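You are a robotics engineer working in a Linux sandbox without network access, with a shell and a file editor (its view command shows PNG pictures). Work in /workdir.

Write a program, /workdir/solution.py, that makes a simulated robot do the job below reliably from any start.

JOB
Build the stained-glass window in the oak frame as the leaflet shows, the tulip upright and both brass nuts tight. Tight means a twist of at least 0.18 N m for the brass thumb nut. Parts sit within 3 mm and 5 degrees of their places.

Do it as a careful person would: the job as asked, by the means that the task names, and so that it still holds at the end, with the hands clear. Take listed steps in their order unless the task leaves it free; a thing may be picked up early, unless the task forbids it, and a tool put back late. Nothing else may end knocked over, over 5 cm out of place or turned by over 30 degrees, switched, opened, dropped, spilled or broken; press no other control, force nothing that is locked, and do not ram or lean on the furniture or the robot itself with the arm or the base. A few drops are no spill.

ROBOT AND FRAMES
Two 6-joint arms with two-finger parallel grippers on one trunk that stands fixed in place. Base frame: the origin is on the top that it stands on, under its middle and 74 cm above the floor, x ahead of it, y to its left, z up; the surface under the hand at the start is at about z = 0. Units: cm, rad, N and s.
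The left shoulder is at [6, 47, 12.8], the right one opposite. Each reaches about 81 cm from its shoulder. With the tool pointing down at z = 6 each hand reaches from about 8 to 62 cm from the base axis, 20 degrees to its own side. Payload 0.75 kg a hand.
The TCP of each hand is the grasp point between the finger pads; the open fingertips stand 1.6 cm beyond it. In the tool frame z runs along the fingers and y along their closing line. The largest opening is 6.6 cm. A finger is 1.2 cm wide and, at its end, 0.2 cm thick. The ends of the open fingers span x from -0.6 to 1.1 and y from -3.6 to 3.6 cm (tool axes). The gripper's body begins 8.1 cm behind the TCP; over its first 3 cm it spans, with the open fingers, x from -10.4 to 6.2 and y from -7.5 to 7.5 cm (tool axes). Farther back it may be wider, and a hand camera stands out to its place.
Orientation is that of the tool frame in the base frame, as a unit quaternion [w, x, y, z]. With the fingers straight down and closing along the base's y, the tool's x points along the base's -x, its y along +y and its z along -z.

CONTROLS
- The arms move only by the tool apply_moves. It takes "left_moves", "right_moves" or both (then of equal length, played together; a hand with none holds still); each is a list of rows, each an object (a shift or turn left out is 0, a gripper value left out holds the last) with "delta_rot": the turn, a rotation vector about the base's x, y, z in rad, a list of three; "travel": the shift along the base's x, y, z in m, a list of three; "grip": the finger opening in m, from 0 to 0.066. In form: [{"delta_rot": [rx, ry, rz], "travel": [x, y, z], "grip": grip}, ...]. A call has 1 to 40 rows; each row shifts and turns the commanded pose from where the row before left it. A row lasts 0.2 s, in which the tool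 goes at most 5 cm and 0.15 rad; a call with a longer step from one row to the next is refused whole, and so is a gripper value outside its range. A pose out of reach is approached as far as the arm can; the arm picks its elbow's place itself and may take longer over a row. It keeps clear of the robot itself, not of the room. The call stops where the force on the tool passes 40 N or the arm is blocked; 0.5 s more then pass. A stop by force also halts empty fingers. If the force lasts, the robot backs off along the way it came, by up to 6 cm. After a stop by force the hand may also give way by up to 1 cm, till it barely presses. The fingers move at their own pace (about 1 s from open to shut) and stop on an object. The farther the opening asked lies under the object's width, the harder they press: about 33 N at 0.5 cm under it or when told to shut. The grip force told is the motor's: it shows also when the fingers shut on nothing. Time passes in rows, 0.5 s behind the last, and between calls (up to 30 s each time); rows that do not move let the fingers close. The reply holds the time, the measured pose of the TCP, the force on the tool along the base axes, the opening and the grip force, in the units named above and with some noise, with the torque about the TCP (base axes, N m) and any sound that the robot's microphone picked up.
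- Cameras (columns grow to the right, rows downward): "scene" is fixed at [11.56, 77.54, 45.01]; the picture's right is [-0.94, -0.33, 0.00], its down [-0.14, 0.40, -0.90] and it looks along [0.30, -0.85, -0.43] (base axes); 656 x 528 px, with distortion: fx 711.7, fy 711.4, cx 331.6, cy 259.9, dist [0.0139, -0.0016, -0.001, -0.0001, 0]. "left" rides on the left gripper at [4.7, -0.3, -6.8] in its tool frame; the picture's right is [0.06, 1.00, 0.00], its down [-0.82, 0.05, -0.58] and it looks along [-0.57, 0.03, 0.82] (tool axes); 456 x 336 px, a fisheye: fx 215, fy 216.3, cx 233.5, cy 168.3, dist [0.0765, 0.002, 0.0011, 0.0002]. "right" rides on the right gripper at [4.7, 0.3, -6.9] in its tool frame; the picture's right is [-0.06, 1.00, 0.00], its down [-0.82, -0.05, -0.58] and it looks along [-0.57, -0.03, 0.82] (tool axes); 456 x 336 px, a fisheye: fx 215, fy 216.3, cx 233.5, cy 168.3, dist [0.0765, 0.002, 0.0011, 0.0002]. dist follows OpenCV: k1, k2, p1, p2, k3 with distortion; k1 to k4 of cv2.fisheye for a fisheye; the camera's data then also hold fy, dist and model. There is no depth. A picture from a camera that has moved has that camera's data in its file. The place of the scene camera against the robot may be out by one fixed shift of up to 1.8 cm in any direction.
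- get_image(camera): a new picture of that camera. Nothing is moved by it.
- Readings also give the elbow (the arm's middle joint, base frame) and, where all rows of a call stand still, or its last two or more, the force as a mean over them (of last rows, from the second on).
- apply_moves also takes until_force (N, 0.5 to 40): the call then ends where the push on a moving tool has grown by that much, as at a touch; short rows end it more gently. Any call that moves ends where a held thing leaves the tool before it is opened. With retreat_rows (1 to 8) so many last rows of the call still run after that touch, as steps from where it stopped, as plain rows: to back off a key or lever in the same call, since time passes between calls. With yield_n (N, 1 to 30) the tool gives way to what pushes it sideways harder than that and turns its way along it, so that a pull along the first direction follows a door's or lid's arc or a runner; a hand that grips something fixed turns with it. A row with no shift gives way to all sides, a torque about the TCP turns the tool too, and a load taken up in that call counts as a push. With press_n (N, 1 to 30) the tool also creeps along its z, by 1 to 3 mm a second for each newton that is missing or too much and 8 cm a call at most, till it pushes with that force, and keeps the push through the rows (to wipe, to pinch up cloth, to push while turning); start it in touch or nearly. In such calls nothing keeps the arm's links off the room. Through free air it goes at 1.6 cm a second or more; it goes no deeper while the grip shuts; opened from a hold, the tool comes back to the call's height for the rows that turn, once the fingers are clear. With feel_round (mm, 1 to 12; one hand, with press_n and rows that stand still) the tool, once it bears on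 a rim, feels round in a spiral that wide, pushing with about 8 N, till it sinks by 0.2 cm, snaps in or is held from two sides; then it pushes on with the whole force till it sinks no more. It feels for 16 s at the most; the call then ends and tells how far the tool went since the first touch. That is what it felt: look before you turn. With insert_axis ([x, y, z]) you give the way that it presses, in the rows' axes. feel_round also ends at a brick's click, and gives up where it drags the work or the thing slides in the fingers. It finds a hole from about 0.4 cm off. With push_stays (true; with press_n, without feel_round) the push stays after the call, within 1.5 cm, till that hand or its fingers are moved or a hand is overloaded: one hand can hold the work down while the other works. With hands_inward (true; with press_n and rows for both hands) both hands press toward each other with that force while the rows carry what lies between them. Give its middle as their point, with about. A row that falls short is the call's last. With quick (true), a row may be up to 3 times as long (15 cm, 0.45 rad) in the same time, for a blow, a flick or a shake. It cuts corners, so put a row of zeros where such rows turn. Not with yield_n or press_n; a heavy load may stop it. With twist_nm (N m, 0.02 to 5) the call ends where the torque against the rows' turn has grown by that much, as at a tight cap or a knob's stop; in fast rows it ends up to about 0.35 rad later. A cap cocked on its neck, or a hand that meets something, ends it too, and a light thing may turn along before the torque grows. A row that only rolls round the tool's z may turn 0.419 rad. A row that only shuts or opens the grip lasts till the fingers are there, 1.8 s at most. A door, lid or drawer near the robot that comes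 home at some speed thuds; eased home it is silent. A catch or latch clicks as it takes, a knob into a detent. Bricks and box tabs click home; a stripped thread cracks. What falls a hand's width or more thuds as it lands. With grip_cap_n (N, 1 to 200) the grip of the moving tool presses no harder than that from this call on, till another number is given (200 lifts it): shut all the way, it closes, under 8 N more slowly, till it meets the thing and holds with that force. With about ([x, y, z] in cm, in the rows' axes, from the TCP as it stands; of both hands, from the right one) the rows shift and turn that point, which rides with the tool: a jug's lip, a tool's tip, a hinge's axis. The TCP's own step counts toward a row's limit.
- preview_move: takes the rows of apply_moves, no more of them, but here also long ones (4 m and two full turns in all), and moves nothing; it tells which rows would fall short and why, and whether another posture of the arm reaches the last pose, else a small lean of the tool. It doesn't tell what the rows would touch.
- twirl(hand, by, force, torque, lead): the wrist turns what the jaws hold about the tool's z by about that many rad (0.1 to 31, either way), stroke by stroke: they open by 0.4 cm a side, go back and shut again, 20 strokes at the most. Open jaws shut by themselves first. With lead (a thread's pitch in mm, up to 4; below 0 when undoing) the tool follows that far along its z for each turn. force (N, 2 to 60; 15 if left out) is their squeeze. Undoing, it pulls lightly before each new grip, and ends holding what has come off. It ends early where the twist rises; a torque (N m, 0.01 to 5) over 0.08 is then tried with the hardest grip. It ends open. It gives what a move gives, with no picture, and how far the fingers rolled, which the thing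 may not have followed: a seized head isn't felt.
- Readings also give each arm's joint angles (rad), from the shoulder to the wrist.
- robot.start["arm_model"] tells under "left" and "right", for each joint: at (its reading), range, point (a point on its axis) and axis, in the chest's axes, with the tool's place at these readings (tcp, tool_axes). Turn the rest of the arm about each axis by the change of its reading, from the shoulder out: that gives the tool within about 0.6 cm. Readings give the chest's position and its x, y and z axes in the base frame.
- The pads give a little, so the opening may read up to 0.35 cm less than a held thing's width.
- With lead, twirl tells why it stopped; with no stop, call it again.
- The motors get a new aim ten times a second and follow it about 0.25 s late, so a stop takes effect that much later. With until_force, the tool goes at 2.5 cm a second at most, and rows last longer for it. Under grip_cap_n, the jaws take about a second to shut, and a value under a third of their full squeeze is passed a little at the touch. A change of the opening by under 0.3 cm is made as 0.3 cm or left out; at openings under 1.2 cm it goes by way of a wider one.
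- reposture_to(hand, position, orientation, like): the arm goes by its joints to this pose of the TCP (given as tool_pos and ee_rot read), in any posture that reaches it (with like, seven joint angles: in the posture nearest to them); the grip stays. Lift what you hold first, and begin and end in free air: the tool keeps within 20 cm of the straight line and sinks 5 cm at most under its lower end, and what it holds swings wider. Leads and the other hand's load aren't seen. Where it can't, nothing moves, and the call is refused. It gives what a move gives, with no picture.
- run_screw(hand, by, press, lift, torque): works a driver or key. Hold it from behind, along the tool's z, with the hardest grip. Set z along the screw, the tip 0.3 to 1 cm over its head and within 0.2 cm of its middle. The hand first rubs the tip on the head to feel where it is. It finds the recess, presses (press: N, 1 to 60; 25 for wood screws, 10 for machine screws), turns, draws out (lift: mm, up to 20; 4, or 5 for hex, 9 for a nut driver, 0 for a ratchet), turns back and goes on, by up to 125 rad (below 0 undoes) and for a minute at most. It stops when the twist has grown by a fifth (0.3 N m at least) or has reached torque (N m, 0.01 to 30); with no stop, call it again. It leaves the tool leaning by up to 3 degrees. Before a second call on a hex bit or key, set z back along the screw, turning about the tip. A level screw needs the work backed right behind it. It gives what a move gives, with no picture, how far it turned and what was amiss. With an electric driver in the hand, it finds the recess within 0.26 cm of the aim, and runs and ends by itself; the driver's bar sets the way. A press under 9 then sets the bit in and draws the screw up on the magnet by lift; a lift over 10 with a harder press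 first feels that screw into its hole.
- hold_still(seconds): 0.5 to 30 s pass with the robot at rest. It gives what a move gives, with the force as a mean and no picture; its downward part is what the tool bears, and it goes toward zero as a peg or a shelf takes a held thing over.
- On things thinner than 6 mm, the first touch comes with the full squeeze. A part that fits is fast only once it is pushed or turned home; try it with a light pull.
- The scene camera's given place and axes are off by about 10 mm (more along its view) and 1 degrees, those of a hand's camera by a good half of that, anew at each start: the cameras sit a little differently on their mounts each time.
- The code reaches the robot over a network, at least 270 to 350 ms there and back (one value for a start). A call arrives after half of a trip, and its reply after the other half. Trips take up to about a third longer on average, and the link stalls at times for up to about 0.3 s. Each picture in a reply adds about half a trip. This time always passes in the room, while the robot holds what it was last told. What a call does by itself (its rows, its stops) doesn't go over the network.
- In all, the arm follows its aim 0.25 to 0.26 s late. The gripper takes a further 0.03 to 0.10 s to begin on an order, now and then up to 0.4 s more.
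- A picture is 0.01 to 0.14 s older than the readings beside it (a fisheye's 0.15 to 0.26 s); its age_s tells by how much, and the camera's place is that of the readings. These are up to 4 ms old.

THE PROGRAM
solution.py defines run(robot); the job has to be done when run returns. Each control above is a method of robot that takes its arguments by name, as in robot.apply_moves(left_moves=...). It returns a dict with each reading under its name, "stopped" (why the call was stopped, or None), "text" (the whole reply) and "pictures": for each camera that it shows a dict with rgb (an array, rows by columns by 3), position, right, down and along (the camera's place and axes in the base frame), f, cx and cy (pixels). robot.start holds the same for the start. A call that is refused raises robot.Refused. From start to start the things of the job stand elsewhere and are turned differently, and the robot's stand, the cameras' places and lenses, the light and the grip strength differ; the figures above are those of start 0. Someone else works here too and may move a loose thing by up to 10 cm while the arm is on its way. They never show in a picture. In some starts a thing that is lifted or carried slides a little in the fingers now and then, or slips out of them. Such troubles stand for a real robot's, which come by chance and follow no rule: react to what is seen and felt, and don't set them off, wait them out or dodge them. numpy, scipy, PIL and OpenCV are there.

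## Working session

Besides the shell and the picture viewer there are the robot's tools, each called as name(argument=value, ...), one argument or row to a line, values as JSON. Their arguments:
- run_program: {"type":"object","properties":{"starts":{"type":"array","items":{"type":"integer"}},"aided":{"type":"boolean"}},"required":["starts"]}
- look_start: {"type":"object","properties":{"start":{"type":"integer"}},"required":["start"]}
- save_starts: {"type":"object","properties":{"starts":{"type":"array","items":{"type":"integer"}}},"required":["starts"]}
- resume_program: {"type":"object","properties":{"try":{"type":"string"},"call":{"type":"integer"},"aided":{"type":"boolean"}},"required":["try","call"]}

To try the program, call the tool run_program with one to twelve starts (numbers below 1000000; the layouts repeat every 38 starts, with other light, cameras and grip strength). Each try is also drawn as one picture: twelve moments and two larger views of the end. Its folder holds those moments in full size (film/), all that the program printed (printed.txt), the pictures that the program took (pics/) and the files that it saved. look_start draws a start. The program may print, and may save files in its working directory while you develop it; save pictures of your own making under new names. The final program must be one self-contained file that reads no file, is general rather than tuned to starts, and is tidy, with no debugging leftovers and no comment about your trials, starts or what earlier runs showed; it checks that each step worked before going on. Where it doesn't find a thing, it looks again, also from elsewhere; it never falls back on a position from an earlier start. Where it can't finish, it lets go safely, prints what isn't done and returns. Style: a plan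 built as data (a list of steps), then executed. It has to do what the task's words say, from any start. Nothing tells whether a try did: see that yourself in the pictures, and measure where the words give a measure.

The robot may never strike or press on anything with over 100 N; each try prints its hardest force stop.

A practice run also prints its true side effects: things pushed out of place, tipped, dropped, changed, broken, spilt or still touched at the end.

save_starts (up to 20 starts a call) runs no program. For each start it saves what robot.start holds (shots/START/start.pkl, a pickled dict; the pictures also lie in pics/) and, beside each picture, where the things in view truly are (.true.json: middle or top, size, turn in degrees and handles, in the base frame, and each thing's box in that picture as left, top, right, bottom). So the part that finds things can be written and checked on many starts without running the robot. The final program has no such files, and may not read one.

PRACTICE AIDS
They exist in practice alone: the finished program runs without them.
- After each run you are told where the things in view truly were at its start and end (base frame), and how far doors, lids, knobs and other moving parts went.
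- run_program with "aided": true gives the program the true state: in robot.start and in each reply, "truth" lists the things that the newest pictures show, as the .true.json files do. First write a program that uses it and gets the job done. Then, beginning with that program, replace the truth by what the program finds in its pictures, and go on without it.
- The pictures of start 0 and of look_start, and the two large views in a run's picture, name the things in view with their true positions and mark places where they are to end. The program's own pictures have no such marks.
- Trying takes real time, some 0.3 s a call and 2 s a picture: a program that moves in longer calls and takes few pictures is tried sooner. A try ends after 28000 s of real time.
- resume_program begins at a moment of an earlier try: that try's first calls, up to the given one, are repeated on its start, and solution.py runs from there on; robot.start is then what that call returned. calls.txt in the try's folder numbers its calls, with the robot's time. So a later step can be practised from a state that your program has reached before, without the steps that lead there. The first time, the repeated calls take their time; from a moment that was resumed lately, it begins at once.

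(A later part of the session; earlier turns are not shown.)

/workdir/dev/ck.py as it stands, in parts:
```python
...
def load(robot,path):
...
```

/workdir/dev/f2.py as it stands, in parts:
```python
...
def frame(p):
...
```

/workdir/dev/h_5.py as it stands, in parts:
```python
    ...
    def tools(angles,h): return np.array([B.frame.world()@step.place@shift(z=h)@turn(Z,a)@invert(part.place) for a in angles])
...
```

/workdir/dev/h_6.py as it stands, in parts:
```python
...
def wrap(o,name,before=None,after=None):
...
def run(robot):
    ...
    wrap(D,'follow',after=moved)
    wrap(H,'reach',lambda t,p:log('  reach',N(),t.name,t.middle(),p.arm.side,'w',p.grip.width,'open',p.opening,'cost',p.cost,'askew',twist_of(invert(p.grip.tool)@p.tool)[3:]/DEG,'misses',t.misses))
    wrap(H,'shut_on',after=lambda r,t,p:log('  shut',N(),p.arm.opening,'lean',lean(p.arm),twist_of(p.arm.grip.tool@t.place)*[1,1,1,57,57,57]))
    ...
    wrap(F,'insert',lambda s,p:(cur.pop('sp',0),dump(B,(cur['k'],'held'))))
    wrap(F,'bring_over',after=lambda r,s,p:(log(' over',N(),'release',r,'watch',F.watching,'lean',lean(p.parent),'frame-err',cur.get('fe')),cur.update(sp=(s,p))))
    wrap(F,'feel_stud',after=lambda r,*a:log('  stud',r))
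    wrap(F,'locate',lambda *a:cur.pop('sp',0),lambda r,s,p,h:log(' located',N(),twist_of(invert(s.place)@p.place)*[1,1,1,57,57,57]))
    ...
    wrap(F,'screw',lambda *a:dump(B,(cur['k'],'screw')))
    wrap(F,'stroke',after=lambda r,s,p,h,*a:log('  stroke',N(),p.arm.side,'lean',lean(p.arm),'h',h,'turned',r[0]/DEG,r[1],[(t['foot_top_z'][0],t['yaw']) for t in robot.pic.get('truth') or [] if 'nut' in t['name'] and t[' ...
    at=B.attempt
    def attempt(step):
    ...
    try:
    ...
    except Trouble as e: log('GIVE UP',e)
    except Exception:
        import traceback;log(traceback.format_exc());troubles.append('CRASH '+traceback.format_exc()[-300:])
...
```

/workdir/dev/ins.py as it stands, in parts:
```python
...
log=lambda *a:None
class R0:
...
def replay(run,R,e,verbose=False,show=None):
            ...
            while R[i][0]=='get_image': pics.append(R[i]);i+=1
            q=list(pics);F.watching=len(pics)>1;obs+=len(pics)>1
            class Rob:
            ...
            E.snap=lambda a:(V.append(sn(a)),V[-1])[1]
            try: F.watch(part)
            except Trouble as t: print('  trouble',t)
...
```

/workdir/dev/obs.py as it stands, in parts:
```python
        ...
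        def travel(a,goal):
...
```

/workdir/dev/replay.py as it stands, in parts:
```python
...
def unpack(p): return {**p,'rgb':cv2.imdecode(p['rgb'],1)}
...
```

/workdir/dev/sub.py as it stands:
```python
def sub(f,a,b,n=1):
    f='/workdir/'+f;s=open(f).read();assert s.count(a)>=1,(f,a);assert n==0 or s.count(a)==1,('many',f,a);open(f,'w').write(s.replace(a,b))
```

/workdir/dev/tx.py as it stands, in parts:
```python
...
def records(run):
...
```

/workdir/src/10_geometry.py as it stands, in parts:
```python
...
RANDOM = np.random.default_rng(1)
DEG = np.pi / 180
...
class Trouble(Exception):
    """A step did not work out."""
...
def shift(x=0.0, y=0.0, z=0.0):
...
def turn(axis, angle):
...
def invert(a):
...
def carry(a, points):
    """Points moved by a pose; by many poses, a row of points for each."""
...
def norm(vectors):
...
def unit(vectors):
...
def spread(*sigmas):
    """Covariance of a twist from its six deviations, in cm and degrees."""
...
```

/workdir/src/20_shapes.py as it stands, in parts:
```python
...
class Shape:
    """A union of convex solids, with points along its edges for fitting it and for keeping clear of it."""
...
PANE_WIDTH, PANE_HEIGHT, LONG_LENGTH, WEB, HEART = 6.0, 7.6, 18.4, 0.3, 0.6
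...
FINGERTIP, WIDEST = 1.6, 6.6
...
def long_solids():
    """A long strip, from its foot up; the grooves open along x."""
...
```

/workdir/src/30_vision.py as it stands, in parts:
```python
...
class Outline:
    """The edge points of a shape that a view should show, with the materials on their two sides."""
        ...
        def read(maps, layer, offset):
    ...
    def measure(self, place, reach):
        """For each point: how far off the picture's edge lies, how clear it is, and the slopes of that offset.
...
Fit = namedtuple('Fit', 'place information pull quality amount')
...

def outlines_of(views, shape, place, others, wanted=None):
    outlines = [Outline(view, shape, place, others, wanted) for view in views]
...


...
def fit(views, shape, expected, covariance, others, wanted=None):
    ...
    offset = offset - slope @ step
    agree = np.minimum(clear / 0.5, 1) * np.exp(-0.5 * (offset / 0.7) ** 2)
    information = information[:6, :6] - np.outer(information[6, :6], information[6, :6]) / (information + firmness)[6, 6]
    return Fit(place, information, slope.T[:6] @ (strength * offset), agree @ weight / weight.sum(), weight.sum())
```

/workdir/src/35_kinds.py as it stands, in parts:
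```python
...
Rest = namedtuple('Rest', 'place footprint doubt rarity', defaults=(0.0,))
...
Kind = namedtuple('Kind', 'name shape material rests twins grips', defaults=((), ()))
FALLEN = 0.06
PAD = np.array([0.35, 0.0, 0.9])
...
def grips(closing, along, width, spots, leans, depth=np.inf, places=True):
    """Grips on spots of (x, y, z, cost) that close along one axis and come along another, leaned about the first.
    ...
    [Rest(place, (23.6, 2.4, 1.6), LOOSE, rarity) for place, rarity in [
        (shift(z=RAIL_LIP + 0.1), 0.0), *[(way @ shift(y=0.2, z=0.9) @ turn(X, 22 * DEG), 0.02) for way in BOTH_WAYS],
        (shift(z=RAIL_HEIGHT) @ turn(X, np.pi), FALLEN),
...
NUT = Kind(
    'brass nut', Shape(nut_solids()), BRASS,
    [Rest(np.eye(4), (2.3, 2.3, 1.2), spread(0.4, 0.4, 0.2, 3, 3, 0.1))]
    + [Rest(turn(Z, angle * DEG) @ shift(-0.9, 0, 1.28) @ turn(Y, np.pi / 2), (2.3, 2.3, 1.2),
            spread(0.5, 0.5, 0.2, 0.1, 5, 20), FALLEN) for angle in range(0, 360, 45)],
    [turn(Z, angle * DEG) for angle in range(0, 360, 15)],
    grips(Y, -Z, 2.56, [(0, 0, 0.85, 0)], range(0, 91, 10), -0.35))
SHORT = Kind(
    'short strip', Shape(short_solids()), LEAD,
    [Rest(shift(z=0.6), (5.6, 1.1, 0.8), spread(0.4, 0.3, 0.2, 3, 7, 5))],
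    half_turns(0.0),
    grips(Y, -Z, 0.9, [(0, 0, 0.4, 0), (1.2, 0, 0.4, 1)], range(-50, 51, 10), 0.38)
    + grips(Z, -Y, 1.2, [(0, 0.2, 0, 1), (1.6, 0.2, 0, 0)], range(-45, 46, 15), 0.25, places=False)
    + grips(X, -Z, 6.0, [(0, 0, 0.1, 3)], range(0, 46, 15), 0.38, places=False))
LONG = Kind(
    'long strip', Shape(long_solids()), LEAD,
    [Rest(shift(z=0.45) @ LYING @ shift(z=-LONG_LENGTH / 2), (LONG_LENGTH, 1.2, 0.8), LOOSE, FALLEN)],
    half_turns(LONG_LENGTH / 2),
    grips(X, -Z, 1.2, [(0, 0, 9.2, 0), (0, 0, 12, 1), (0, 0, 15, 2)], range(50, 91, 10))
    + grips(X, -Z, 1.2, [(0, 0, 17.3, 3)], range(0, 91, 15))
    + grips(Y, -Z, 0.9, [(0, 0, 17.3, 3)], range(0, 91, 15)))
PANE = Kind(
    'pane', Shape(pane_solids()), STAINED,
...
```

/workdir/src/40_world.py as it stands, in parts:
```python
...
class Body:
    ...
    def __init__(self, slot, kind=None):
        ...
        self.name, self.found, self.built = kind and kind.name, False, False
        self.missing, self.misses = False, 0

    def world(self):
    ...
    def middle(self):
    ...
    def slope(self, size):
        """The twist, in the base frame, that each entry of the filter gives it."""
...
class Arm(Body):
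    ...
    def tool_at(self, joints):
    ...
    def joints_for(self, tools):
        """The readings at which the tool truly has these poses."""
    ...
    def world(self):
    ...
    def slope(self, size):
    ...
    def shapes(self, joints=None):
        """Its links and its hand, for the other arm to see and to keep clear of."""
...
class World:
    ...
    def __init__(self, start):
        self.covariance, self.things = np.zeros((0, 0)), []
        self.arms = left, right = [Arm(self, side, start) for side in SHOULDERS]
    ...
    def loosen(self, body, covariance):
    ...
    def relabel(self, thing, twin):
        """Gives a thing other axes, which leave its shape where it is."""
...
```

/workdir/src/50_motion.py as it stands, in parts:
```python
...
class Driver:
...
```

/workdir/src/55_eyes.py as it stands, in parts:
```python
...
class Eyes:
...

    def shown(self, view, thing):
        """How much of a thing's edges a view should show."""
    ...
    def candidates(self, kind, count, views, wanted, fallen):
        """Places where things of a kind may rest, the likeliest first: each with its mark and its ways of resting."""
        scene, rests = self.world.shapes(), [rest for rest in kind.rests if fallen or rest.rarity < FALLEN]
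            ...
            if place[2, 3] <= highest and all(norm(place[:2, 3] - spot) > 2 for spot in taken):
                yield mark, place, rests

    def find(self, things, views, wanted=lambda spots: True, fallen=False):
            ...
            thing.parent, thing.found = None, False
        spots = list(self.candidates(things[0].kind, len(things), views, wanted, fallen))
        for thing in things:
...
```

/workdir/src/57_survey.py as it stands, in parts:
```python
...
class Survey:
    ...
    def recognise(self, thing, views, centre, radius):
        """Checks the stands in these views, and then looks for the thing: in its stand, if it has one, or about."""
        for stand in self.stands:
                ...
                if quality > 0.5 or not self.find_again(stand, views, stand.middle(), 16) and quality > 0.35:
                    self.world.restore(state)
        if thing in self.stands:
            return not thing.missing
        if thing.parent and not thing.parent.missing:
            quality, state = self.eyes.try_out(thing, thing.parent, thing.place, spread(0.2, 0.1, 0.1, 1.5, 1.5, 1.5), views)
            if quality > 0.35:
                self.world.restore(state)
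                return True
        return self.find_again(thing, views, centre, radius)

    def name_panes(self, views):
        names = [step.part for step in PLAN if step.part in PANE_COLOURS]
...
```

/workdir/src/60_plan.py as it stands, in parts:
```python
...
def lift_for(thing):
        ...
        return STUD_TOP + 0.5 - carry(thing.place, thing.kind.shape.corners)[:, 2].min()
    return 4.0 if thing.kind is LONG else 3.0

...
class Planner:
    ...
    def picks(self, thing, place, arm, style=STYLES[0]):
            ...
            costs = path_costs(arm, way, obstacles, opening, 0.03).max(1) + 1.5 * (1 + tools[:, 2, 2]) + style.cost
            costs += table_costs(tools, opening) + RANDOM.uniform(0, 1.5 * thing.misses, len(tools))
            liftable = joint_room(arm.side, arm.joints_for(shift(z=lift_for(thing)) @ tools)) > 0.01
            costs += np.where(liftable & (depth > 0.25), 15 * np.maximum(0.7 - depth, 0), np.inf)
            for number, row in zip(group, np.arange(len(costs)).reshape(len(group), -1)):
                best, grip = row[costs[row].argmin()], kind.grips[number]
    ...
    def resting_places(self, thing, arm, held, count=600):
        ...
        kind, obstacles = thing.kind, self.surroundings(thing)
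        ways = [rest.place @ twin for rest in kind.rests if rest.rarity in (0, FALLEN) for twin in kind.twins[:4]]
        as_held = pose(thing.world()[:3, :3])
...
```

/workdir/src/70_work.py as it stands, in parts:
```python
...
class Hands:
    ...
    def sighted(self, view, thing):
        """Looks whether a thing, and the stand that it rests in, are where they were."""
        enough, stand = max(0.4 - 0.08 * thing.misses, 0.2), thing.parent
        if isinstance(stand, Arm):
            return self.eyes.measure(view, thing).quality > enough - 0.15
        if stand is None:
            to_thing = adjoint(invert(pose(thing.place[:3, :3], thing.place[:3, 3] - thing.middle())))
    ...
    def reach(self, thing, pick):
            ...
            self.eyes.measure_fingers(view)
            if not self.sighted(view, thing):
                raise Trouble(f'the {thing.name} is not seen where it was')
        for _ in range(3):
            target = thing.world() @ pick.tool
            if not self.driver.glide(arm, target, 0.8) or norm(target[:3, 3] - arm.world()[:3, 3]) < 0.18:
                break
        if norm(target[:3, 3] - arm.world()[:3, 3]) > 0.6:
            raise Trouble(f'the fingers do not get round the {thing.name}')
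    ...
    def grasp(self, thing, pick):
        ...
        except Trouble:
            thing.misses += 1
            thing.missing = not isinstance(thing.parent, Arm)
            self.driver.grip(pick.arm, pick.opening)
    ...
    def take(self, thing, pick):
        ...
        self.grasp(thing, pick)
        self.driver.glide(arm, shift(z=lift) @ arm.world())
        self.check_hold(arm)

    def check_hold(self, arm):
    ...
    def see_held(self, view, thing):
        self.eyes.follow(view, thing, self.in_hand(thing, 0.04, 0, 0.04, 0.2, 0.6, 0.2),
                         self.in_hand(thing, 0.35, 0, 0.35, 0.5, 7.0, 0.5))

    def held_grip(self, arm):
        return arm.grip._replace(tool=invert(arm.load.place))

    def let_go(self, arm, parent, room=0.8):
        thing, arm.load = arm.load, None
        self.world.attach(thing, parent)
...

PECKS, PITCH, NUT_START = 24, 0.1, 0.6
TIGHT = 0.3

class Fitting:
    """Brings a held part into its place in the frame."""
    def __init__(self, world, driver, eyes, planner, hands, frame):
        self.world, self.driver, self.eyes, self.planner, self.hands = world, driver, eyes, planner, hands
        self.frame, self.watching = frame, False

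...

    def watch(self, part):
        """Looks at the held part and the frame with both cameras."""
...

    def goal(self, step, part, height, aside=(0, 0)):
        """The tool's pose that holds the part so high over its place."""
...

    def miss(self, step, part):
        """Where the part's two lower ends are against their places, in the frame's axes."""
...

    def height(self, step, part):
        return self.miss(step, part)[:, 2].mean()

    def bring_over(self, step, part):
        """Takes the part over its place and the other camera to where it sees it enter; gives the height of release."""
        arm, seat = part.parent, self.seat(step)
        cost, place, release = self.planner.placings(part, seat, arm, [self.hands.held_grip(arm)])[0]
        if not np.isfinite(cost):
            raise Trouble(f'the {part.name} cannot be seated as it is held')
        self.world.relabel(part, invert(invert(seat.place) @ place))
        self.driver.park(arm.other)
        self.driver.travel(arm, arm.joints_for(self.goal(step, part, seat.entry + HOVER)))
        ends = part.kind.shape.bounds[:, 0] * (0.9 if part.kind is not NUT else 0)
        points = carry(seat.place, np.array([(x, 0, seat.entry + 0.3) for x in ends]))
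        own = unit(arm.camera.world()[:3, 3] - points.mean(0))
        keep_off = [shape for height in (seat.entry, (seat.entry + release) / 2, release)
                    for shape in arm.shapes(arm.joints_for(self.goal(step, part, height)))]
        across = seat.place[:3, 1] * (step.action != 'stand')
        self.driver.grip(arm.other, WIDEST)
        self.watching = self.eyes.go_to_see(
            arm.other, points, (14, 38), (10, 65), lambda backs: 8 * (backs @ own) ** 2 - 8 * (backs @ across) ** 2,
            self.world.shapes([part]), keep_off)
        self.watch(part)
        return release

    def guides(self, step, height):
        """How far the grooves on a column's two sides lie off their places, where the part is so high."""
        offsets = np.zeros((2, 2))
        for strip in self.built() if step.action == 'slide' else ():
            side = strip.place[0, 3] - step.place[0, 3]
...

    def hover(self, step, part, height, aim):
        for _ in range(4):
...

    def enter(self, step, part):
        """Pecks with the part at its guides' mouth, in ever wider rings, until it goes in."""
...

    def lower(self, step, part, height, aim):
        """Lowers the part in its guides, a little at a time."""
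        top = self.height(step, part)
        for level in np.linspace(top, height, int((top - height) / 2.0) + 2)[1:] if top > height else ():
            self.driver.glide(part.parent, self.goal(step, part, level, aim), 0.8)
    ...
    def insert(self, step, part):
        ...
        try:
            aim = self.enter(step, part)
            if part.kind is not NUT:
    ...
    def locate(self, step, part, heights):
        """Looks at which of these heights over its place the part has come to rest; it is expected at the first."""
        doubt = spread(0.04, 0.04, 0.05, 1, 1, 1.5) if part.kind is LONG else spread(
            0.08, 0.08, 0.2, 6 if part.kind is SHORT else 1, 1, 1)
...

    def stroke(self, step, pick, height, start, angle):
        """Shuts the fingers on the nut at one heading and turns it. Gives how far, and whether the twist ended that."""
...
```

```bash
cd /workdir && cat > tmp/e1.py <<'E'
import sys;sys.path.insert(0,'dev')
from sub import sub
# kinds
sub('src/35_kinds.py',"""    grips(Y, -Z, 2.56, [(0, 0, 0.85, 0)], range(0, 91, 10), -0.35))""",
"""    [grip for lean in range(0, 91, 10) for grip in grips(Y, -Z, 2.56, [(-0.3 * np.sin(lean * DEG), 0, 0.85, 0)], [lean], -0.25)])""")
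sub('src/35_kinds.py',"""    [Rest(shift(z=0.6), (5.6, 1.1, 0.8), spread(0.4, 0.3, 0.2, 3, 7, 5))],""",
"""    [Rest(place, (5.6, 1.1, 0.8), spread(0.4, 0.3, 0.2, 3, 7, 5), rarity)
     for place, rarity in ((shift(z=0.6), 0.0), (shift(z=0.45) @ turn(X, np.pi / 2), 0.03))],""")
sub('src/35_kinds.py',"""[(0, 0, 0.1, 3)], range(0, 46, 15), 0.38, places=False))""","""[(0, 0, 0.1, 3)], range(0, 46, 15), 0.38, places=False)
    + grips(X, -Y, 6.0, [(0, 0.1, 0, 3)], range(0, 31, 15), 0.25, places=False))""")
sub('src/35_kinds.py',"""    + grips(X, -Z, 1.2, [(0, 0, 17.3, 3)], range(0, 91, 15))
    + grips(Y, -Z, 0.9, [(0, 0, 17.3, 3)], range(0, 91, 15)))""","""    + grips(X, -Z, 1.2, [(0, 0, 17.3, 4)], range(0, 91, 15))
    + grips(Y, -Z, 0.9, [(0, 0, 17.3, 4)], range(0, 91, 15)))""")
# world
sub('src/40_world.py',"self.missing, self.misses = False, 0","self.missing, self.failed_picks, self.turns = False, (), 0.0")
sub('src/40_world.py',"self.covariance, self.things = np.zeros((0, 0)), []","self.covariance, self.things, self.blanks = np.zeros((0, 0)), [], []")
# eyes
sub('src/55_eyes.py','''        """Places where things of a kind may rest, the likeliest first: each with its mark and its ways of resting."""''',
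'''        """Places where things of a kind may rest, each with its mark and its ways of resting.

        A place counts for less where a close look has found nothing.
        """''')
sub('src/55_eyes.py',"""                yield mark, place, rests
""","""                yield mark - 0.12 * sum(norm(place[:2, 3] - spot[:2]) < 3 for spot in self.world.blanks), place, rests
""")
sub('src/55_eyes.py',"spots = list(self.candidates(things[0].kind, len(things), views, wanted, fallen))",
"spots = sorted(self.candidates(things[0].kind, len(things), views, wanted, fallen), key=lambda spot: -spot[0])")
sub('src/57_survey.py','''and then looks for the thing: in its stand, if it has one, or about."""''','''and then looks for the thing: where it was, and then about."""''')
sub('src/57_survey.py',"""                self.world.restore(state)
                return True
        return self.find_again(thing, views, centre, radius)
""","""                self.world.restore(state)
                return True
        elif thing.found and thing.kind is not PANE:
            spot, along = thing.middle()[:2], thing.world()[:2, thing.kind.shape.half.argmax()]
            place = shift(*spot, *support_height(self.world.shapes(), spot[None])) @ turn(Z, np.arctan2(along[1], along[0]))
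            quality, state = self.eyes.suppose(thing, place, views, thing.kind.rests)
            if quality > 0.55:
                self.world.restore(state)
                return True
        return self.find_again(thing, views, centre, radius)
""")
# planner
sub('src/60_plan.py',"""            costs += table_costs(tools, opening) + RANDOM.uniform(0, 1.5 * thing.misses, len(tools))
""","""            costs += table_costs(tools, opening)
            for failed in thing.failed_picks:
                costs += 3.0 * np.maximum(np.abs(tools[:, :3, 1] @ failed[:3, 1]) * (tools[:, :3, 2] @ failed[:3, 2]), 0) ** 12
""")
sub('src/60_plan.py',"ways = [rest.place @ twin for rest in kind.rests if rest.rarity in (0, FALLEN) for twin in kind.twins[:4]]",
"ways = [rest.place @ twin for rest in kind.rests if rest.rarity != TIPPED for twin in kind.twins[:4]]")
sub('src/35_kinds.py',"FALLEN = 0.06","TIPPED, FALLEN = 0.02, 0.06")
sub('src/35_kinds.py',"@ turn(X, 22 * DEG), 0.02) for","@ turn(X, 22 * DEG), TIPPED) for")
sub('src/60_plan.py',"return 4.0 if thing.kind is LONG else 3.0","return 4.5 if thing.kind is LONG else 3.0")
# hands
sub('src/70_work.py',"""        enough, stand = max(0.4 - 0.08 * thing.misses, 0.2), thing.parent
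        if isinstance(stand, Arm):
            return self.eyes.measure(view, thing).quality > enough - 0.15
""","""        ease, stand = min(len(thing.failed_picks), 3), thing.parent
        enough = 0.35 - 0.05 * ease if thing.kind is PANE else 0.42 - 0.02 * ease
        if isinstance(stand, Arm):
            return self.eyes.measure(view, thing).quality > enough - 0.15
""")
sub('src/70_work.py',"""            if not self.sighted(view, thing):
                raise Trouble(f'the {thing.name} is not seen where it was')
        for _ in range(3):
            target = thing.world() @ pick.tool
""","""            if not self.sighted(view, thing):
                self.world.blanks += [thing.middle()] * (thing.parent is None)
                raise Trouble(f'the {thing.name} is not seen where it was')
        deeper = 0.12 * min(len(thing.failed_picks), 2) * (thing.parent is None)
        for _ in range(3):
            target = shift(z=-deeper) @ thing.world() @ pick.tool
""")
sub('src/70_work.py',"""            thing.misses += 1
""","""            thing.failed_picks += (thing.world() @ pick.tool,)
""")
sub('src/70_work.py',"""        self.driver.glide(arm, shift(z=lift) @ arm.world())
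        self.check_hold(arm)
""","""        clear = thing.middle()[2] + lift
        for _ in range(3):
            self.driver.glide(arm, shift(z=clear - thing.middle()[2]) @ arm.world())
            self.check_hold(arm)
            if thing.middle()[2] > clear - 0.8:
                break
""")
sub('src/70_work.py',"""                         self.in_hand(thing, 0.35, 0, 0.35, 0.5, 7.0, 0.5))
""","""                         self.in_hand(thing, 0.35, 0, 0.35, 0.5, 7.0, 0.5))
        slide = self.eyes.slide_of(view, thing) if thing.kind is LONG else 0.0
        if slide:
            thing.place = thing.place @ shift(z=slide)
            self.world.loosen(thing, spread(0, 0, 0.25, 0, 0, 0))
            self.eyes.measure(view, thing)
""")
sub('src/55_eyes.py',"""    def shown(self, view, thing):""","""    def slide_of(self, view, strip):
        \"\"\"How far a long strip has slid along itself, by where its long edges are seen to end.\"\"\"
        outline = Outline(self.aim(view), ENDLESS, strip.world(), self.world.shapes([strip]))
        if len(outline.points) < 10:
            return 0.0
        support = outline.weight * (agreement(*outline.measure(strip.world(), 2.0)[:2]) - 0.4)
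        slides = np.arange(-20, 21) * 0.25
        covered = np.abs(outline.points[:, 2] - LONG_LENGTH / 2 - slides[:, None]) < LONG_LENGTH / 2
        marks = covered @ support - (2.0 + 0.5 * np.abs(slides)) * (slides != 0)
        return slides[marks.argmax()]

    def shown(self, view, thing):""")
sub('src/35_kinds.py',"""PANE = Kind(""","""ENDLESS = Shape([solid._replace(corners=solid.corners * (1, 1, 1.6) - 0.3 * LONG_LENGTH * Z) for solid in long_solids()])
PANE = Kind(""")
sub('src/30_vision.py',"""    agree = np.minimum(clear / 0.5, 1) * np.exp(-0.5 * (offset / 0.7) ** 2)
""","")
sub('src/30_vision.py',"""    return Fit(place, information, slope.T[:6] @ (strength * offset), agree @ weight / weight.sum(), weight.sum())""",
"""    quality = agreement(offset, clear) @ weight / weight.sum()
    return Fit(place, information, slope.T[:6] @ (strength * offset), quality, weight.sum())""")
sub('src/30_vision.py',"""def outlines_of(""","""def agreement(offset, clear):
    \"\"\"How well the picture bears out edge points, from 0 to 1.\"\"\"
    return np.minimum(clear / 0.5, 1) * np.exp(-0.5 * (offset / 0.7) ** 2)


def outlines_of(""")
E
python3 tmp/e1.py; grep -n "misses" src/*.py dev/h_6.py | cut -c1-150
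```

```text
src/57_survey.py:116:        misses = [[norm(colours.mean(0) - PANE_COLOURS[name]) ** 2 for name in names] for colours, _ in faces]
src/57_survey.py:117:        for pane, index, face in zip(self.panes, linear_sum_assignment(misses)[1], faces):
dev/h_6.py:28:    wrap(H,'reach',lambda t,p:log('  reach',N(),t.name,t.middle(),p.arm.side,'w',p.grip.width,'open',p.opening,'cost',p.cost,'askew',twi
```

```bash
cd /workdir && cat > tmp/e2.py <<'E'
import sys,re;sys.path.insert(0,'dev')
from sub import sub
s=open('src/70_work.py').read()
def cut(s,a,b,new):
    i=s.index(a);j=s.index(b,i) if b else len(s);return s[:i]+new+s[j:]
s=cut(s,"PECKS, PITCH, NUT_START","class Fitting",'''PECKS, PECKS_A_LOOK = 20, 4
AIMS = 0.03 * (np.indices((27, 27)).reshape(2, -1).T - 13)
PITCH, NUT_START, NUT_FLATS = 0.1, 0.6, 2.33
RUN_DOWN_TWIST, TIGHT_TWIST, SHORT_STROKE = 0.22, 0.33, 40 * DEG


''')
s=s.replace("self.frame, self.watching = frame, False","self.frame = frame")
s=cut(s,"    def watch(self, part):","    def goal(",'''    def watch(self, part, both):
        """Looks at the held part and the frame with its own camera, or with both; gives the other camera's views."""
        arm = part.parent
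        own, others = self.hands.check_hold(arm), [self.eyes.snap(arm.other)] if both else []
        self.see_frame([own] + others)
        for view in others:
            self.hands.see_held(view, part)
        return others

''')
s=cut(s,"    def miss(self, step, part):","    def height(",'''    def miss(self, step, part, joints=None):
        """Where the part's two lower ends are against their places, in the frame's axes; now or at those readings."""
        ends = np.array([(x, 0, 0) for x in part.kind.shape.bounds[:, 0] * (part.kind is not NUT)])
        place = part.world() if joints is None else part.parent.tool_at(joints) @ part.place
        return carry(invert(self.frame.world() @ step.place) @ place, ends) - ends

''')
s=cut(s,"    def bring_over(","    def hover(",'''    def bring_over(self, step, part):
        """Takes the part over its place, and gives the height at which it is to be let go."""
        arm, seat = part.parent, self.seat(step)
        cost, place, release = self.planner.placings(part, seat, arm, [self.hands.held_grip(arm)])[0]
        if not np.isfinite(cost):
            raise Trouble(f'the {part.name} cannot be seated as it is held')
        self.world.relabel(part, invert(invert(seat.place) @ place))
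        self.driver.park(arm.other)
        self.driver.travel(arm, arm.joints_for(self.goal(step, part, seat.entry + HOVER)))
        return release

    def observe(self, step, part, release, earlier):
        """Takes the other camera to where it sees the part enter, otherwise than before; tells whether it got there."""
        arm, seat = part.parent, self.seat(step)
        ends = part.kind.shape.bounds[:, 0] * (0.9 if part.kind is not NUT else 0)
        points = carry(seat.place, np.array([(x, 0, seat.entry + 0.3) for x in ends]))
        own = unit(arm.camera.world()[:3, 3] - points.mean(0))
        keep_off = [shape for height in (seat.entry, (seat.entry + release) / 2, release)
                    for shape in arm.shapes(arm.joints_for(self.goal(step, part, height)))]
        across = seat.place[:3, 1] * (step.action != 'stand' and not earlier)
        self.driver.grip(arm.other, WIDEST)
        return self.eyes.go_to_see(
            arm.other, points, (14, 38), (10, 65), lambda backs: 8 * (backs @ own) ** 2 - 8 * (backs @ across) ** 2,
            self.world.shapes([part]), earlier, keep_off)

''')
s=cut(s,"    def enter(","    def lower(",'''    def next_aim(self, step, part, touches):
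        """Where the mouth most likely is, given the readings at which the part has touched its rim."""
        odds = np.exp(-0.5 * (norm(AIMS) / 0.15) ** 2)
        for joints in touches:
            odds *= 1 - 0.8 * np.exp(-0.5 * (norm(AIMS - self.miss(step, part, joints)[:, :2].mean(0)) / 0.07) ** 2)
        return AIMS[(np.exp(-0.5 * (norm(AIMS - AIMS[:, None]) / 0.06) ** 2) @ odds).argmax()]

    def enter(self, step, part, release):
        """Pecks with the part at its guides' mouth until it goes in, and looks anew after every few pecks."""
        arm, mouth, views, touches = part.parent, self.seat(step).entry, [], []
        depths = np.array([0.55] if part.kind is NUT else [0.65, 1.2]) + 0.3 * (part.kind is SHORT)
        for attempt in range(PECKS):
            if attempt % PECKS_A_LOOK == 0:
                watching = self.observe(step, part, release, views)
                for height in (HOVER, 0.6)[attempt > 0:]:
                    if height < HOVER:
                        self.driver.settle(arm, self.goal(step, part, mouth + height), -Z)
                    views += self.watch(part, watching)
                if part.kind is NUT:
                    mouth = self.feel_stud(step, part, self.seat(step).entry)
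            aim = self.next_aim(step, part, touches)
            self.hover(step, part, mouth + 0.35, aim)
            if all(self.press(step, part, level, aim) < level + 0.24 for level in mouth - depths):
                return aim
            touches.append(arm.joints)
            self.driver.glide(arm, self.goal(step, part, mouth + 0.8, aim), 0.8)
        raise Trouble(f'the {part.name} does not go in')

''')
s=s.replace("aim = self.enter(step, part)","aim = self.enter(step, part, release)")
s=s.replace("doubt = spread(0.04, 0.04, 0.05, 1, 1, 1.5) if part.kind is LONG","doubt = spread(0.03, 0.03, 0.03, 0.05, 0.05, 1.5) if part.kind is LONG")
s=cut(s,"    def stroke(self",None,'''    def stroke(self, step, pick, height, angle, twist):
        """Shuts the fingers on the nut and turns it clockwise. Gives how far, and whether the nut resisted.

        A free nut snaps its flats to the fingers; a tight one stops the turn, or its corners force them apart.
        """
        arm = pick.arm

        def swing(first, last, level, **options):
            seat = self.frame.world() @ shift(z=level) @ step.place
            tools = np.array([seat @ turn(Z, -heading) @ pick.tool for heading in np.linspace(first, last, 20)])
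            return self.driver.follow(arm, paced(arm.side, arm.joints_for(tools), 1.5, 0.13), **options)

        def heading():
            offset = invert(self.frame.world() @ step.place) @ arm.world() @ invert(pick.tool)
            return (np.pi / 2 - np.arctan2(offset[1, 0], offset[0, 0])) % (2 * np.pi) - np.pi / 2

        swing(heading(), 0.0, height)
        self.driver.grip(arm, 0.0)
        widths = [arm.opening]
        if abs(arm.opening - NUT_FLATS) < 0.35:
            swing(0.0, angle, max(height - PITCH * angle / (2 * np.pi), 0), touching=True, twist_nm=twist)
            widths.append(arm.opening)
        turned, stop = heading(), self.driver.stop or ''
        self.driver.grip(arm, pick.opening)
        if len(widths) < 2:
            raise Trouble('the fingers missed the nut')
        return turned, 'torque' in stop or widths[0] > NUT_FLATS + 0.13 or abs(widths[1] - NUT_FLATS) > 0.07

    def screw(self, step, nut):
        """Runs a nut down its stud, counting the turns, and tightens it until it resists stroke after stroke."""
        pick, longest = self.planner.stroke(nut, self.seat(step))
        arm, resisted, tight = pick.arm, [], False
        self.driver.park(arm.other)
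        try:
            self.hands.reach(nut, pick)
            while not tight and nut.turns < NUT_START / PITCH + 3 and len(resisted) < 120:
                height, ending = NUT_START - PITCH * nut.turns, any(resisted[-3:])
                angle = SHORT_STROKE if ending else max(abs(height) / PITCH * 2 * np.pi, SHORT_STROKE)
                turned, held_back = self.stroke(step, pick, max(height, 0), min(angle, longest),
                                                TIGHT_TWIST if ending else RUN_DOWN_TWIST)
                resisted.append(held_back)
                nut.turns += turned / (2 * np.pi) * (0.3 if held_back else 1)
                nut.place = shift(z=max(NUT_START - PITCH * nut.turns, 0)) @ step.place
                tight = held_back and (sum(resisted[-4:]) >= 3 and height < 0.08 or sum(resisted[-7:]) >= 6)
                if len(resisted) % 3 == 2:
                    self.see_frame([self.eyes.snap(arm)])
        finally:
            self.hands.back_off(arm)
        if not tight:
            nut.turns = 0.0
        self.locate(step, nut, [0.0, NUT_START])
        if not tight:
            raise Trouble('the nut does not get tight')
''')
open('src/70_work.py','w').write(s)
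E
python3 tmp/e2.py; python3 dev/tq.py 2>&1 | tail -3; cat dev/tq.py; cat dev/obs.py | head -30
```

```text
    for i,(n,k,r) in enumerate(records(sys.argv[1])):
                                       ~~~~~~~~^^^
IndexError: list index out of range
import sys,pickle,numpy as np
def records(run):
    f=open(f'/workdir/runs/{run}/rec.pkl','rb')
    while 1:
        try: yield pickle.load(f)
        except EOFError: return
np.set_printoptions(precision=2,suppress=True,linewidth=200)
for i,(n,k,r) in enumerate(records(sys.argv[1])):
    if 'twist_nm' in k and int(sys.argv[2])<=i<=int(sys.argv[3]):
        s=[a for a in k if a.endswith('_moves')][0].split('_')[0]
        print(i,s,len(k[s+'_moves']),r[s+'_wrist_torque'],r.get(s+'_mean force'),r[s+'_grip_force'],r[s+'_grip_width'],(r['stopped'] or '')[:30])
from ins import *
for d in sorted(glob.glob('/workdir/runs/020*')):
    run=os.path.basename(d);L=open(d+'/log.txt').read()
    ks=[(int(m[1]),int(m[2])) for m in re.finditer(r"CK (\d+) \((\d+), 'held'\)(?:(?!CK ).)*? over \d+ release \S+ watch False",L,re.S)]
    for ck,k in ks[:4]:
        B,_=load(R0(None),f'{d}/ck_{ck}.pkl');W,F,E,D=B.world,B.fitting,B.eyes,B.driver
        step=PLAN[k];arm=[a for a in W.arms if a.load][0];part=arm.load
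        def travel(a,goal):
            if a is not arm and way_between(goal,a.joints)>0 and getattr(D,'real',0):
                if find_path(a,goal,W.obstacles(a),None,1.8) is None: print('nopath',end=' ');raise Trouble('x')
            a.joints=goal
        D.travel=travel;D.grip=lambda a,o:(setattr(a,'opening',o),setattr(D,'real',1));F.watch=lambda *p:None
        if len(sys.argv)>1:
          def gts(a,points,distance,rise,dislike,scene,keep_off=()):
            target=np.mean(points,0);J,P=E.stances(a,target,distance,rise);c=clearance(a,J,W.obstacles(a)+list(keep_off)) if len(J) else np.zeros(0)
            s=np.array([in_sight(p,points,scene+TRUNK+list(keep_off)) for p in P[c>2.4]]);s2=np.array([in_sight(p,points,scene+TRUNK+a.other.shapes()) for p in P[c>2.4]])
            print('reach',len(J),'clear',(c>2.4).sum(),'sight',(s>.6).sum(),(s2>.6).sum(),end=' ')
          E.go_to_see=gts
        t=time.time();F.bring_over(step,part);print(run[-3:],k,arm.side,part.middle(),F.watching,'%.1f'%(time.time()-t),norm(arm.other.camera.world()[:3,3]-part.middle()).round())
```

```bash
cd /workdir && cat > tmp/e3.py <<'E'
import sys,re;sys.path.insert(0,'dev')
from sub import sub
s=open('src/70_work.py').read()
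def cut(s,a,b,new):
    i=s.index(a);j=s.index(b,i) if b else len(s);return s[:i]+new+s[j:]
s=cut(s,"    def watch(self, part, both):","    def goal(",'''    def watch(self, part):
        """Looks at the held part and the frame with both cameras, and gives the other hand's view."""
        own, other = self.hands.check_hold(part.parent), self.eyes.snap(part.parent.other)
        self.see_frame([own, other])
        self.hands.see_held(other, part)
        return other

''')
s=s.replace('''otherwise than before; tells whether it got there."""''','''otherwise than in the earlier views."""''')
s=s.replace("        return self.eyes.go_to_see(\n            arm.other, points, (14, 38)","        self.eyes.go_to_see(\n            arm.other, points, (14, 38)")
s=cut(s,"                watching = self.observe(","                if part.kind is NUT:",'''                self.observe(step, part, release, views)
                if attempt == 0:
                    self.watch(part)
                self.driver.settle(arm, self.goal(step, part, mouth + 0.6), -Z)
                views.append(self.watch(part))
''')
s=s.replace("        self.frame = frame\n","        self.frame, self.turns = frame, 0.0\n")
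s=s.replace("        top = self.height(step, part)\n        if arm.load:","        top, self.turns = self.height(step, part), 0.0\n        if arm.load:")
s=cut(s,"    def screw(self",None,'''    def screw(self, step, nut):
        """Runs a nut down its stud, counting the turns, and tightens it until it resists stroke after stroke."""
        pick, longest = self.planner.stroke(nut, self.seat(step))
        arm, resisted = pick.arm, []
        self.driver.park(arm.other)
        try:
            self.hands.reach(nut, pick)
            while self.turns < NUT_START / PITCH + 3 and len(resisted) < 120:
                height, ending = NUT_START - PITCH * self.turns, any(resisted[-3:])
                angle = SHORT_STROKE if ending else max(abs(height) / PITCH * 2 * np.pi, SHORT_STROKE)
                turned, held_back = self.stroke(step, pick, max(height, 0), min(angle, longest),
                                                TIGHT_TWIST if ending else RUN_DOWN_TWIST)
                resisted.append(held_back)
                self.turns += turned / (2 * np.pi) * (0.3 if held_back else 1)
                nut.place = shift(z=max(NUT_START - PITCH * self.turns, 0)) @ step.place
                if held_back and (sum(resisted[-4:]) >= 3 and height < 0.08 or sum(resisted[-7:]) >= 6):
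                    return
                if len(resisted) % 3 == 2:
                    self.see_frame([self.eyes.snap(arm)])
            self.turns = 0.7 * NUT_START / PITCH
            raise Trouble('the nut does not get tight')
        finally:
            self.hands.back_off(arm)
            self.locate(step, nut, [0.0, NUT_START])
''')
open('src/70_work.py','w').write(s)
sub('src/40_world.py',"self.missing, self.failed_picks, self.turns = False, (), 0.0","self.missing, self.failed_picks = False, ()")
sub('dev/h_6.py',"'misses',t.misses","'misses',len(t.failed_picks)")
sub('dev/h_6.py',"'watch',F.watching,","")
sub('dev/h_6.py',"    wrap(F,'feel_stud'","""    wrap(E,'go_to_see',after=lambda r,a,p,*x:S.on and log('  see',N(),a.side,r,norm(a.camera.world()[:3,3]-np.mean(p,0)),unit(a.camera.world()[:3,3]-np.mean(p,0))@B.frame.world()[:3,:3]))
    wrap(F,'next_aim',after=lambda r,s,p,t:log('   aim',len(t),r))
    wrap(E,'slide_of',after=lambda r,*a:r and log('   SLIDE',r))
    def timeout(*a):
        if robot.last['time']>globals().get('CAP',3000): raise TimeoutError
    wrap(E,'snap',timeout)
    wrap(F,'feel_stud'""")
sub('dev/h_6.py',"    except Exception:","    except TimeoutError: log('TIMEOUT');troubles.insert(0,'TIMEOUT')\n    except Exception:")
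sub('dev/h_6.py',"r[0]/DEG,r[1],","r[0]/DEG,r[1],'asked',a[0]/DEG,cur.get('w'),")
sub('dev/h_6.py',"    at=B.attempt","    wrap(D,'grip',lambda a,o:cur.update(w=[] if o==0 else cur.get('w',[])+[a.opening,(D.stop or '')[40:70]]),lambda r,a,o:o==0 and cur.update(w=[a.opening,robot.last[a.side+'_grip_force']]))\n    at=B.attempt")
sub('dev/ins.py',"q=list(pics);F.watching=len(pics)>1;obs+=len(pics)>1","q=list(pics);obs+=len(pics)>1")
sub('dev/ins.py',"try: F.watch(part)","try: F.watch(part) if len(pics)>1 else F.see_frame([B.hands.check_hold(arm)])")
sub('dev/ins.py',"W,F,E,D=B.world,B.fitting,B.eyes,B.driver\n    step","W,F,E,D=B.world,B.fitting,B.eyes,B.driver\n    step")
E
python3 tmp/e3.py
cat > dev/sl.py <<'E'
"""tests the slide scan on recorded views of held long strips, with false slides put in"""
from ins import *
rows=[]
for d in sorted(glob.glob('/workdir/runs/020*')):
    run=os.path.basename(d);R=records(run);L=open(d+'/log.txt').read()
    for m in list(re.finditer(r"CK (\d+) \(([01]), 'held'\)",L))[:2]:
        ck=int(m[1]);out=[]
        for which in (0,1,2):
          o=[]
          for dz in (0,-3,-1,1,3):
            B,_=load(R0(None),f'{d}/ck_{ck}.pkl');W,F,E,D=B.world,B.fitting,B.eyes,B.driver
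            arm=[a for a in W.arms if a.load][0];part=arm.load;i=ck;n=-1
            up=np.sign(part.world()[2,2])
            while True:
                nm,k,r=R[i]
                if nm=='get_image':
                    n+=1;v=E.snap({a.side:a for a in W.arms}[k['camera']],unpack(r['pictures'][k['camera']]))
                    if n==which: break
                    if n>0: B.hands.see_held(v,part)
                else: D.take(r)
                i+=1
            if which==2:
                try: F.see_frame([v])
                except Trouble: pass
            part.place=part.place@shift(z=dz*up);B.hands.see_held(v,part)
            T=[t for t in r.get('truth') or [] if 'long' in t['name'] and norm(part.middle()-t['centre'])<5.5]
            o.append('%5.1f'%(part.middle()[2]-min(T,key=lambda t:norm(part.middle()-t['centre']))['centre'][2]) if T else '    ?')
          out.append(v.arm.side[0]+''.join(o))
        print(run[-3:],m[2],'grip z %.0f'%(invert(part.place)@np.r_[PAD,1])[2],' | '.join(out),flush=True)
E
cd dev && python3 sl.py
```

```text
380 0 grip z 9 r -0.1 -0.3  0.3  0.9 -0.1 | r -0.2 -0.4 -0.2 -0.4 -0.3 | l  0.0  0.1  0.0  0.2  0.1
380 1 grip z 9 r -0.0 -0.0 -1.0  1.0  0.9 | r -0.1 -0.1 -1.1 -0.1 -0.1 | l -0.0  0.0  0.0  0.8    ?
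383 0 grip z 7 r  0.1 -2.3 -0.9  1.1  3.1 | r  0.2 -2.3 -0.8  1.1  3.2 | l  0.3  0.0 -0.6  1.0  2.6
383 1 grip z 9 r -0.1 -0.9 -1.2  0.9  2.1 | r -0.3 -1.3 -1.4  0.7  2.7 | l -0.3 -3.3 -1.3  0.9 -0.2
384 0 grip z 17 r  0.1 -2.9  0.2  0.3  0.1 | r  0.0  0.0  0.0  0.1  0.1 | l -0.1 -0.2 -1.0  0.9 -0.1
384 1 grip z 17 r -0.1 -0.1 -0.2 -0.1 -0.0 | r  0.0 -2.9 -0.2 -0.1  3.1 | l  0.1  0.0  0.1  0.8  0.7
386 0 grip z 9 r  0.0 -3.0 -1.0  1.0  3.0 | r -0.0 -3.0 -1.0  1.0  3.0 | l -0.1 -0.2 -0.8 -0.1 -0.1
386 1 grip z 9 r -0.0 -3.0 -1.0  0.9  3.0 | r -0.0 -3.0 -1.0  1.0  3.0 | l -0.1 -0.1 -0.1 -0.1 -0.1
389 0 grip z 12 r  0.1  0.1  0.1  0.1  0.1 | r  0.1  0.0  0.0  0.0  0.0 | l  0.1 -0.2 -1.0 -0.1 -0.1
389 1 grip z 9 r -0.0 -2.9 -1.0  1.0  3.0 | r -0.0 -3.0 -1.0  1.0  3.0 | l -0.1 -0.1 -0.1 -0.1 -0.1
392 0 grip z 6 r -0.1 -2.8 -1.1  0.9  2.9 | r -0.1 -2.6 -1.1  0.9  2.9 | l -0.2  1.9 -0.4  0.9  3.0
392 1 grip z 3 r -0.1 -2.7 -1.1  0.9  2.9 | r -0.1 -2.8 -1.1  0.9  2.9 | l -0.1 -5.4  3.9  0.7    ?
393 0 grip z 9 r  0.0 -1.5 -1.0  1.0  3.0 | r  0.1 -0.2 -0.9  1.1  3.1 | l  0.2 -0.3 -0.3 -0.1 -0.0
393 1 grip z 9 r -0.0 -1.4 -1.0  1.0  3.0 | r  0.3 -1.7 -0.7  1.3  3.3 | l -0.0  0.0 -0.2 -0.0  0.0
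399 0 grip z 9 r  0.0 -0.9 -1.0  1.0  1.5 | r  0.0 -0.6 -1.0  1.0  1.3 | l -0.2 -3.0 -0.5 -0.2 -0.2
399 1 grip z 9 r -0.0 -1.9 -1.0  1.0  3.0 | r  0.0 -3.0 -1.0  1.0  3.0 | l -0.0 -0.0 -0.4 -0.0 -0.0
401 0 grip z 11 r  3.4  0.4  2.4  4.4    ? | r  3.0  0.1  2.2  4.1  1.9 | l  0.7  0.0  0.8  0.2  1.5
401 0 grip z 10 r -0.7  2.3  0.3 -1.7  0.6 | l -0.6  0.4  0.3 -1.6 -0.2 | r -0.5  2.5  0.5 -1.5  0.7
406 0 grip z 9 r -0.0 -1.0 -1.0  1.0  1.5 | r  0.0 -1.0 -1.0  1.0  1.5 | l -0.1 -3.0 -0.9  1.0 -0.2
406 1 grip z 17 r -0.0 -0.0 -0.0 -0.1 -0.0 | r  0.1  0.0  0.1  0.1  0.0 | l -0.1 -0.1 -0.9  1.1  0.3
411 0 grip z 9 r  0.1 -1.6 -0.9  1.0  3.1 | r  0.2 -2.8 -0.8  1.2  3.2 | l -0.0 -0.0 -0.1 -0.1 -0.0
411 1 grip z 6 r  0.1 -2.4 -0.9  1.1  3.1 | r  0.2 -2.8 -0.8  1.2  3.2 | l -0.1  2.3 -0.7  1.1  3.1
413 0 grip z 9 r -0.1 -2.6 -1.1  0.9  2.9 | r  0.0 -2.7 -0.9  1.0  3.0 | l -0.1 -0.1 -0.1  1.0 -0.1
413 1 grip z 9 r -0.1 -3.1 -1.1  0.9  1.1 | r -0.1 -3.1 -1.1  0.9  2.9 | l -0.0 -3.0 -0.9 -0.1 -0.0
```

```bash
cd /workdir && sed -i 's/(2.0 + 0.5 \* np.abs(slides)) \* (slides != 0)/(0.9 + 0.4 * np.abs(slides)) * (slides != 0)/' src/55_eyes.py && cd dev && python3 sl.py; rm -f passes.pkl; (python3 lay3.py 25 37 4 26 28 &  python3 lay3.py 0 1 2 3 5; wait)
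```

```text
380 0 grip z 9 r -0.1 -0.3  0.3  0.4 -0.1 | r -0.2 -0.4 -0.2 -0.4 -0.2 | l  0.0  0.1  0.0  0.2  0.1
380 1 grip z 9 r -0.0 -0.0 -1.0  1.0  0.9 | r -0.1 -0.1 -0.1 -0.1 -0.1 | l -0.0 -0.2  0.0  0.8    ?
383 0 grip z 9 r  0.1 -2.3 -0.9  1.1  3.1 | r  0.2 -2.2 -0.8  1.1  2.7 | l  0.2  0.0  0.0  1.0  0.3
383 1 grip z 9 r -0.1 -1.0 -0.8  0.9  1.9 | r -0.3 -1.2 -0.9  0.7  1.8 | l -0.3 -0.3 -0.3 -0.4 -0.2
384 0 grip z 17 r  0.1 -2.9  0.2  0.4  0.1 | r  0.0  0.0  0.0  0.1  0.1 | l -0.1 -0.2 -0.2  0.3 -0.1
384 1 grip z 17 r -0.1 -0.1 -0.2 -0.1 -0.0 | r  0.0 -0.1 -0.2 -0.1 -0.0 | l  0.1  0.0  0.1  0.1  0.7
386 0 grip z 9 r  0.0 -3.0 -1.0  1.0  3.0 | r -0.0 -3.0 -1.0  1.0  3.0 | l -0.1 -0.2 -0.2 -0.1 -0.2
386 1 grip z 9 r -0.0 -3.0 -1.0  0.9  3.0 | r -0.0 -3.0 -1.0  1.0  3.0 | l -0.1 -0.1 -0.1 -0.1 -0.1
389 0 grip z 12 r  0.1  0.1  0.1  0.1  0.1 | r  0.1  0.0  0.0  0.0  0.0 | l -0.1 -0.1 -0.1 -0.1 -0.1
389 1 grip z 9 r -0.0 -1.8 -1.0  1.0  3.0 | r -0.0 -2.3 -1.0  1.0  3.0 | l -0.1 -0.1 -0.1 -0.1 -0.1
392 0 grip z 6 r -0.1 -2.8 -1.1  0.9  2.9 | r -0.1 -2.7 -1.1  0.9  2.9 | l -0.2  1.9  4.0  0.9  3.0
392 1 grip z 3 r -0.1 -2.7 -1.1  0.9  2.9 | r -0.1 -2.7 -1.1  0.9  2.9 | l -0.1    ? -1.1  0.7    ?
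393 0 grip z 9 r  0.0 -1.6 -1.0  1.0  3.0 | r  0.1 -0.2 -0.9  1.1  3.1 | l -0.1 -0.3 -0.3 -0.3  0.2
393 1 grip z 9 r -0.0 -1.4 -1.0  1.0  3.0 | r  0.3 -1.7 -1.7  1.3  3.3 | l -0.0  0.0 -0.2  0.0 -0.0
399 0 grip z 9 r  0.0 -0.7 -1.0  1.0  1.6 | r  0.0 -0.6 -1.0  1.0  1.3 | l -0.2 -0.3 -0.3 -0.2 -0.2
399 1 grip z 9 r -0.0 -1.9 -1.0  1.0  3.0 | r  0.0 -1.9 -1.0  1.0  2.5 | l -0.0 -0.0 -0.4 -0.0 -0.0
401 0 grip z 13 r  3.4  0.4  2.4  4.4    ? | r  0.0  0.1  0.5 -0.0  2.0 | l  0.0 -1.1 -0.9 -0.1 -0.1
401 0 grip z 10 r -0.7  0.7  0.3  0.6  0.6 | l -0.6  0.4  0.3 -0.5 -0.2 | r -0.5  0.8  0.5  0.8  0.7
406 0 grip z 9 r -0.0 -1.0 -1.0  1.0  1.2 | r  0.0 -1.0 -1.0  1.0  1.5 | l -0.1 -0.2 -0.5 -0.2 -0.1
406 1 grip z 17 r -0.0 -0.0 -0.0 -0.1 -0.0 | r  0.1  0.0  0.1  0.1  0.1 | l -0.1 -0.1 -0.2 -0.1  0.0
411 0 grip z 10 r  0.1 -1.6 -0.9  1.0  3.1 | r  0.2 -2.8 -0.8  1.2  3.2 | l -0.0 -0.0 -0.1 -0.1 -0.0
411 1 grip z 7 r  0.1 -2.4 -0.9  1.1  3.1 | r  0.2 -2.3 -0.8  1.2  3.2 | l -0.1 -0.1 -0.8  1.1  2.3
413 0 grip z 9 r -0.1 -3.0 -1.1  0.9  2.9 | r  0.0 -2.7 -0.9  1.0  3.0 | l -0.1 -0.1  0.2  0.2 -0.1
413 1 grip z 9 r -0.1 -3.1 -1.0  0.1  0.0 | r -0.1 -3.1 -1.1 -2.0 -0.1 | l -0.0 -0.1 -0.1 -0.1 -0.0
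0 F(37,-0;88) 4B:d10.0 19s
25 F(51,-4;6) 2B:NOSEAT 3L:hd10.5 4B:h$14 5S:NOSEAT 8A:NOSEAT 12B:STUCKs40/59$15 13B:s140/29 25s
1 F(34,-1;90)  6s
37 F(13,0;100) 2B:NOSEAT 3L:hd10.5 4B:d9.0 5S:NOSEAT 8A:NOSEAT 9T:h 11T:a 12B:s110/40 13B:s110/19 4s
2 F(37,1;121) 7S:h 12B:s140/29 11s
4 F(33,-3;89) 2B:h 7S:eh 9s
26 F(37,0;98) 4B:d8.5 7S:eh 8s
3 F(24,-5;82) 7S:a 14s
5 F(37,-3;86) 3L:d8.0 4B:hhh$20 7S:a 12B:s160/19 11s
28 F(26,-4;97) 4B:d8.5 6S:a 7S:eh$23 18s
```

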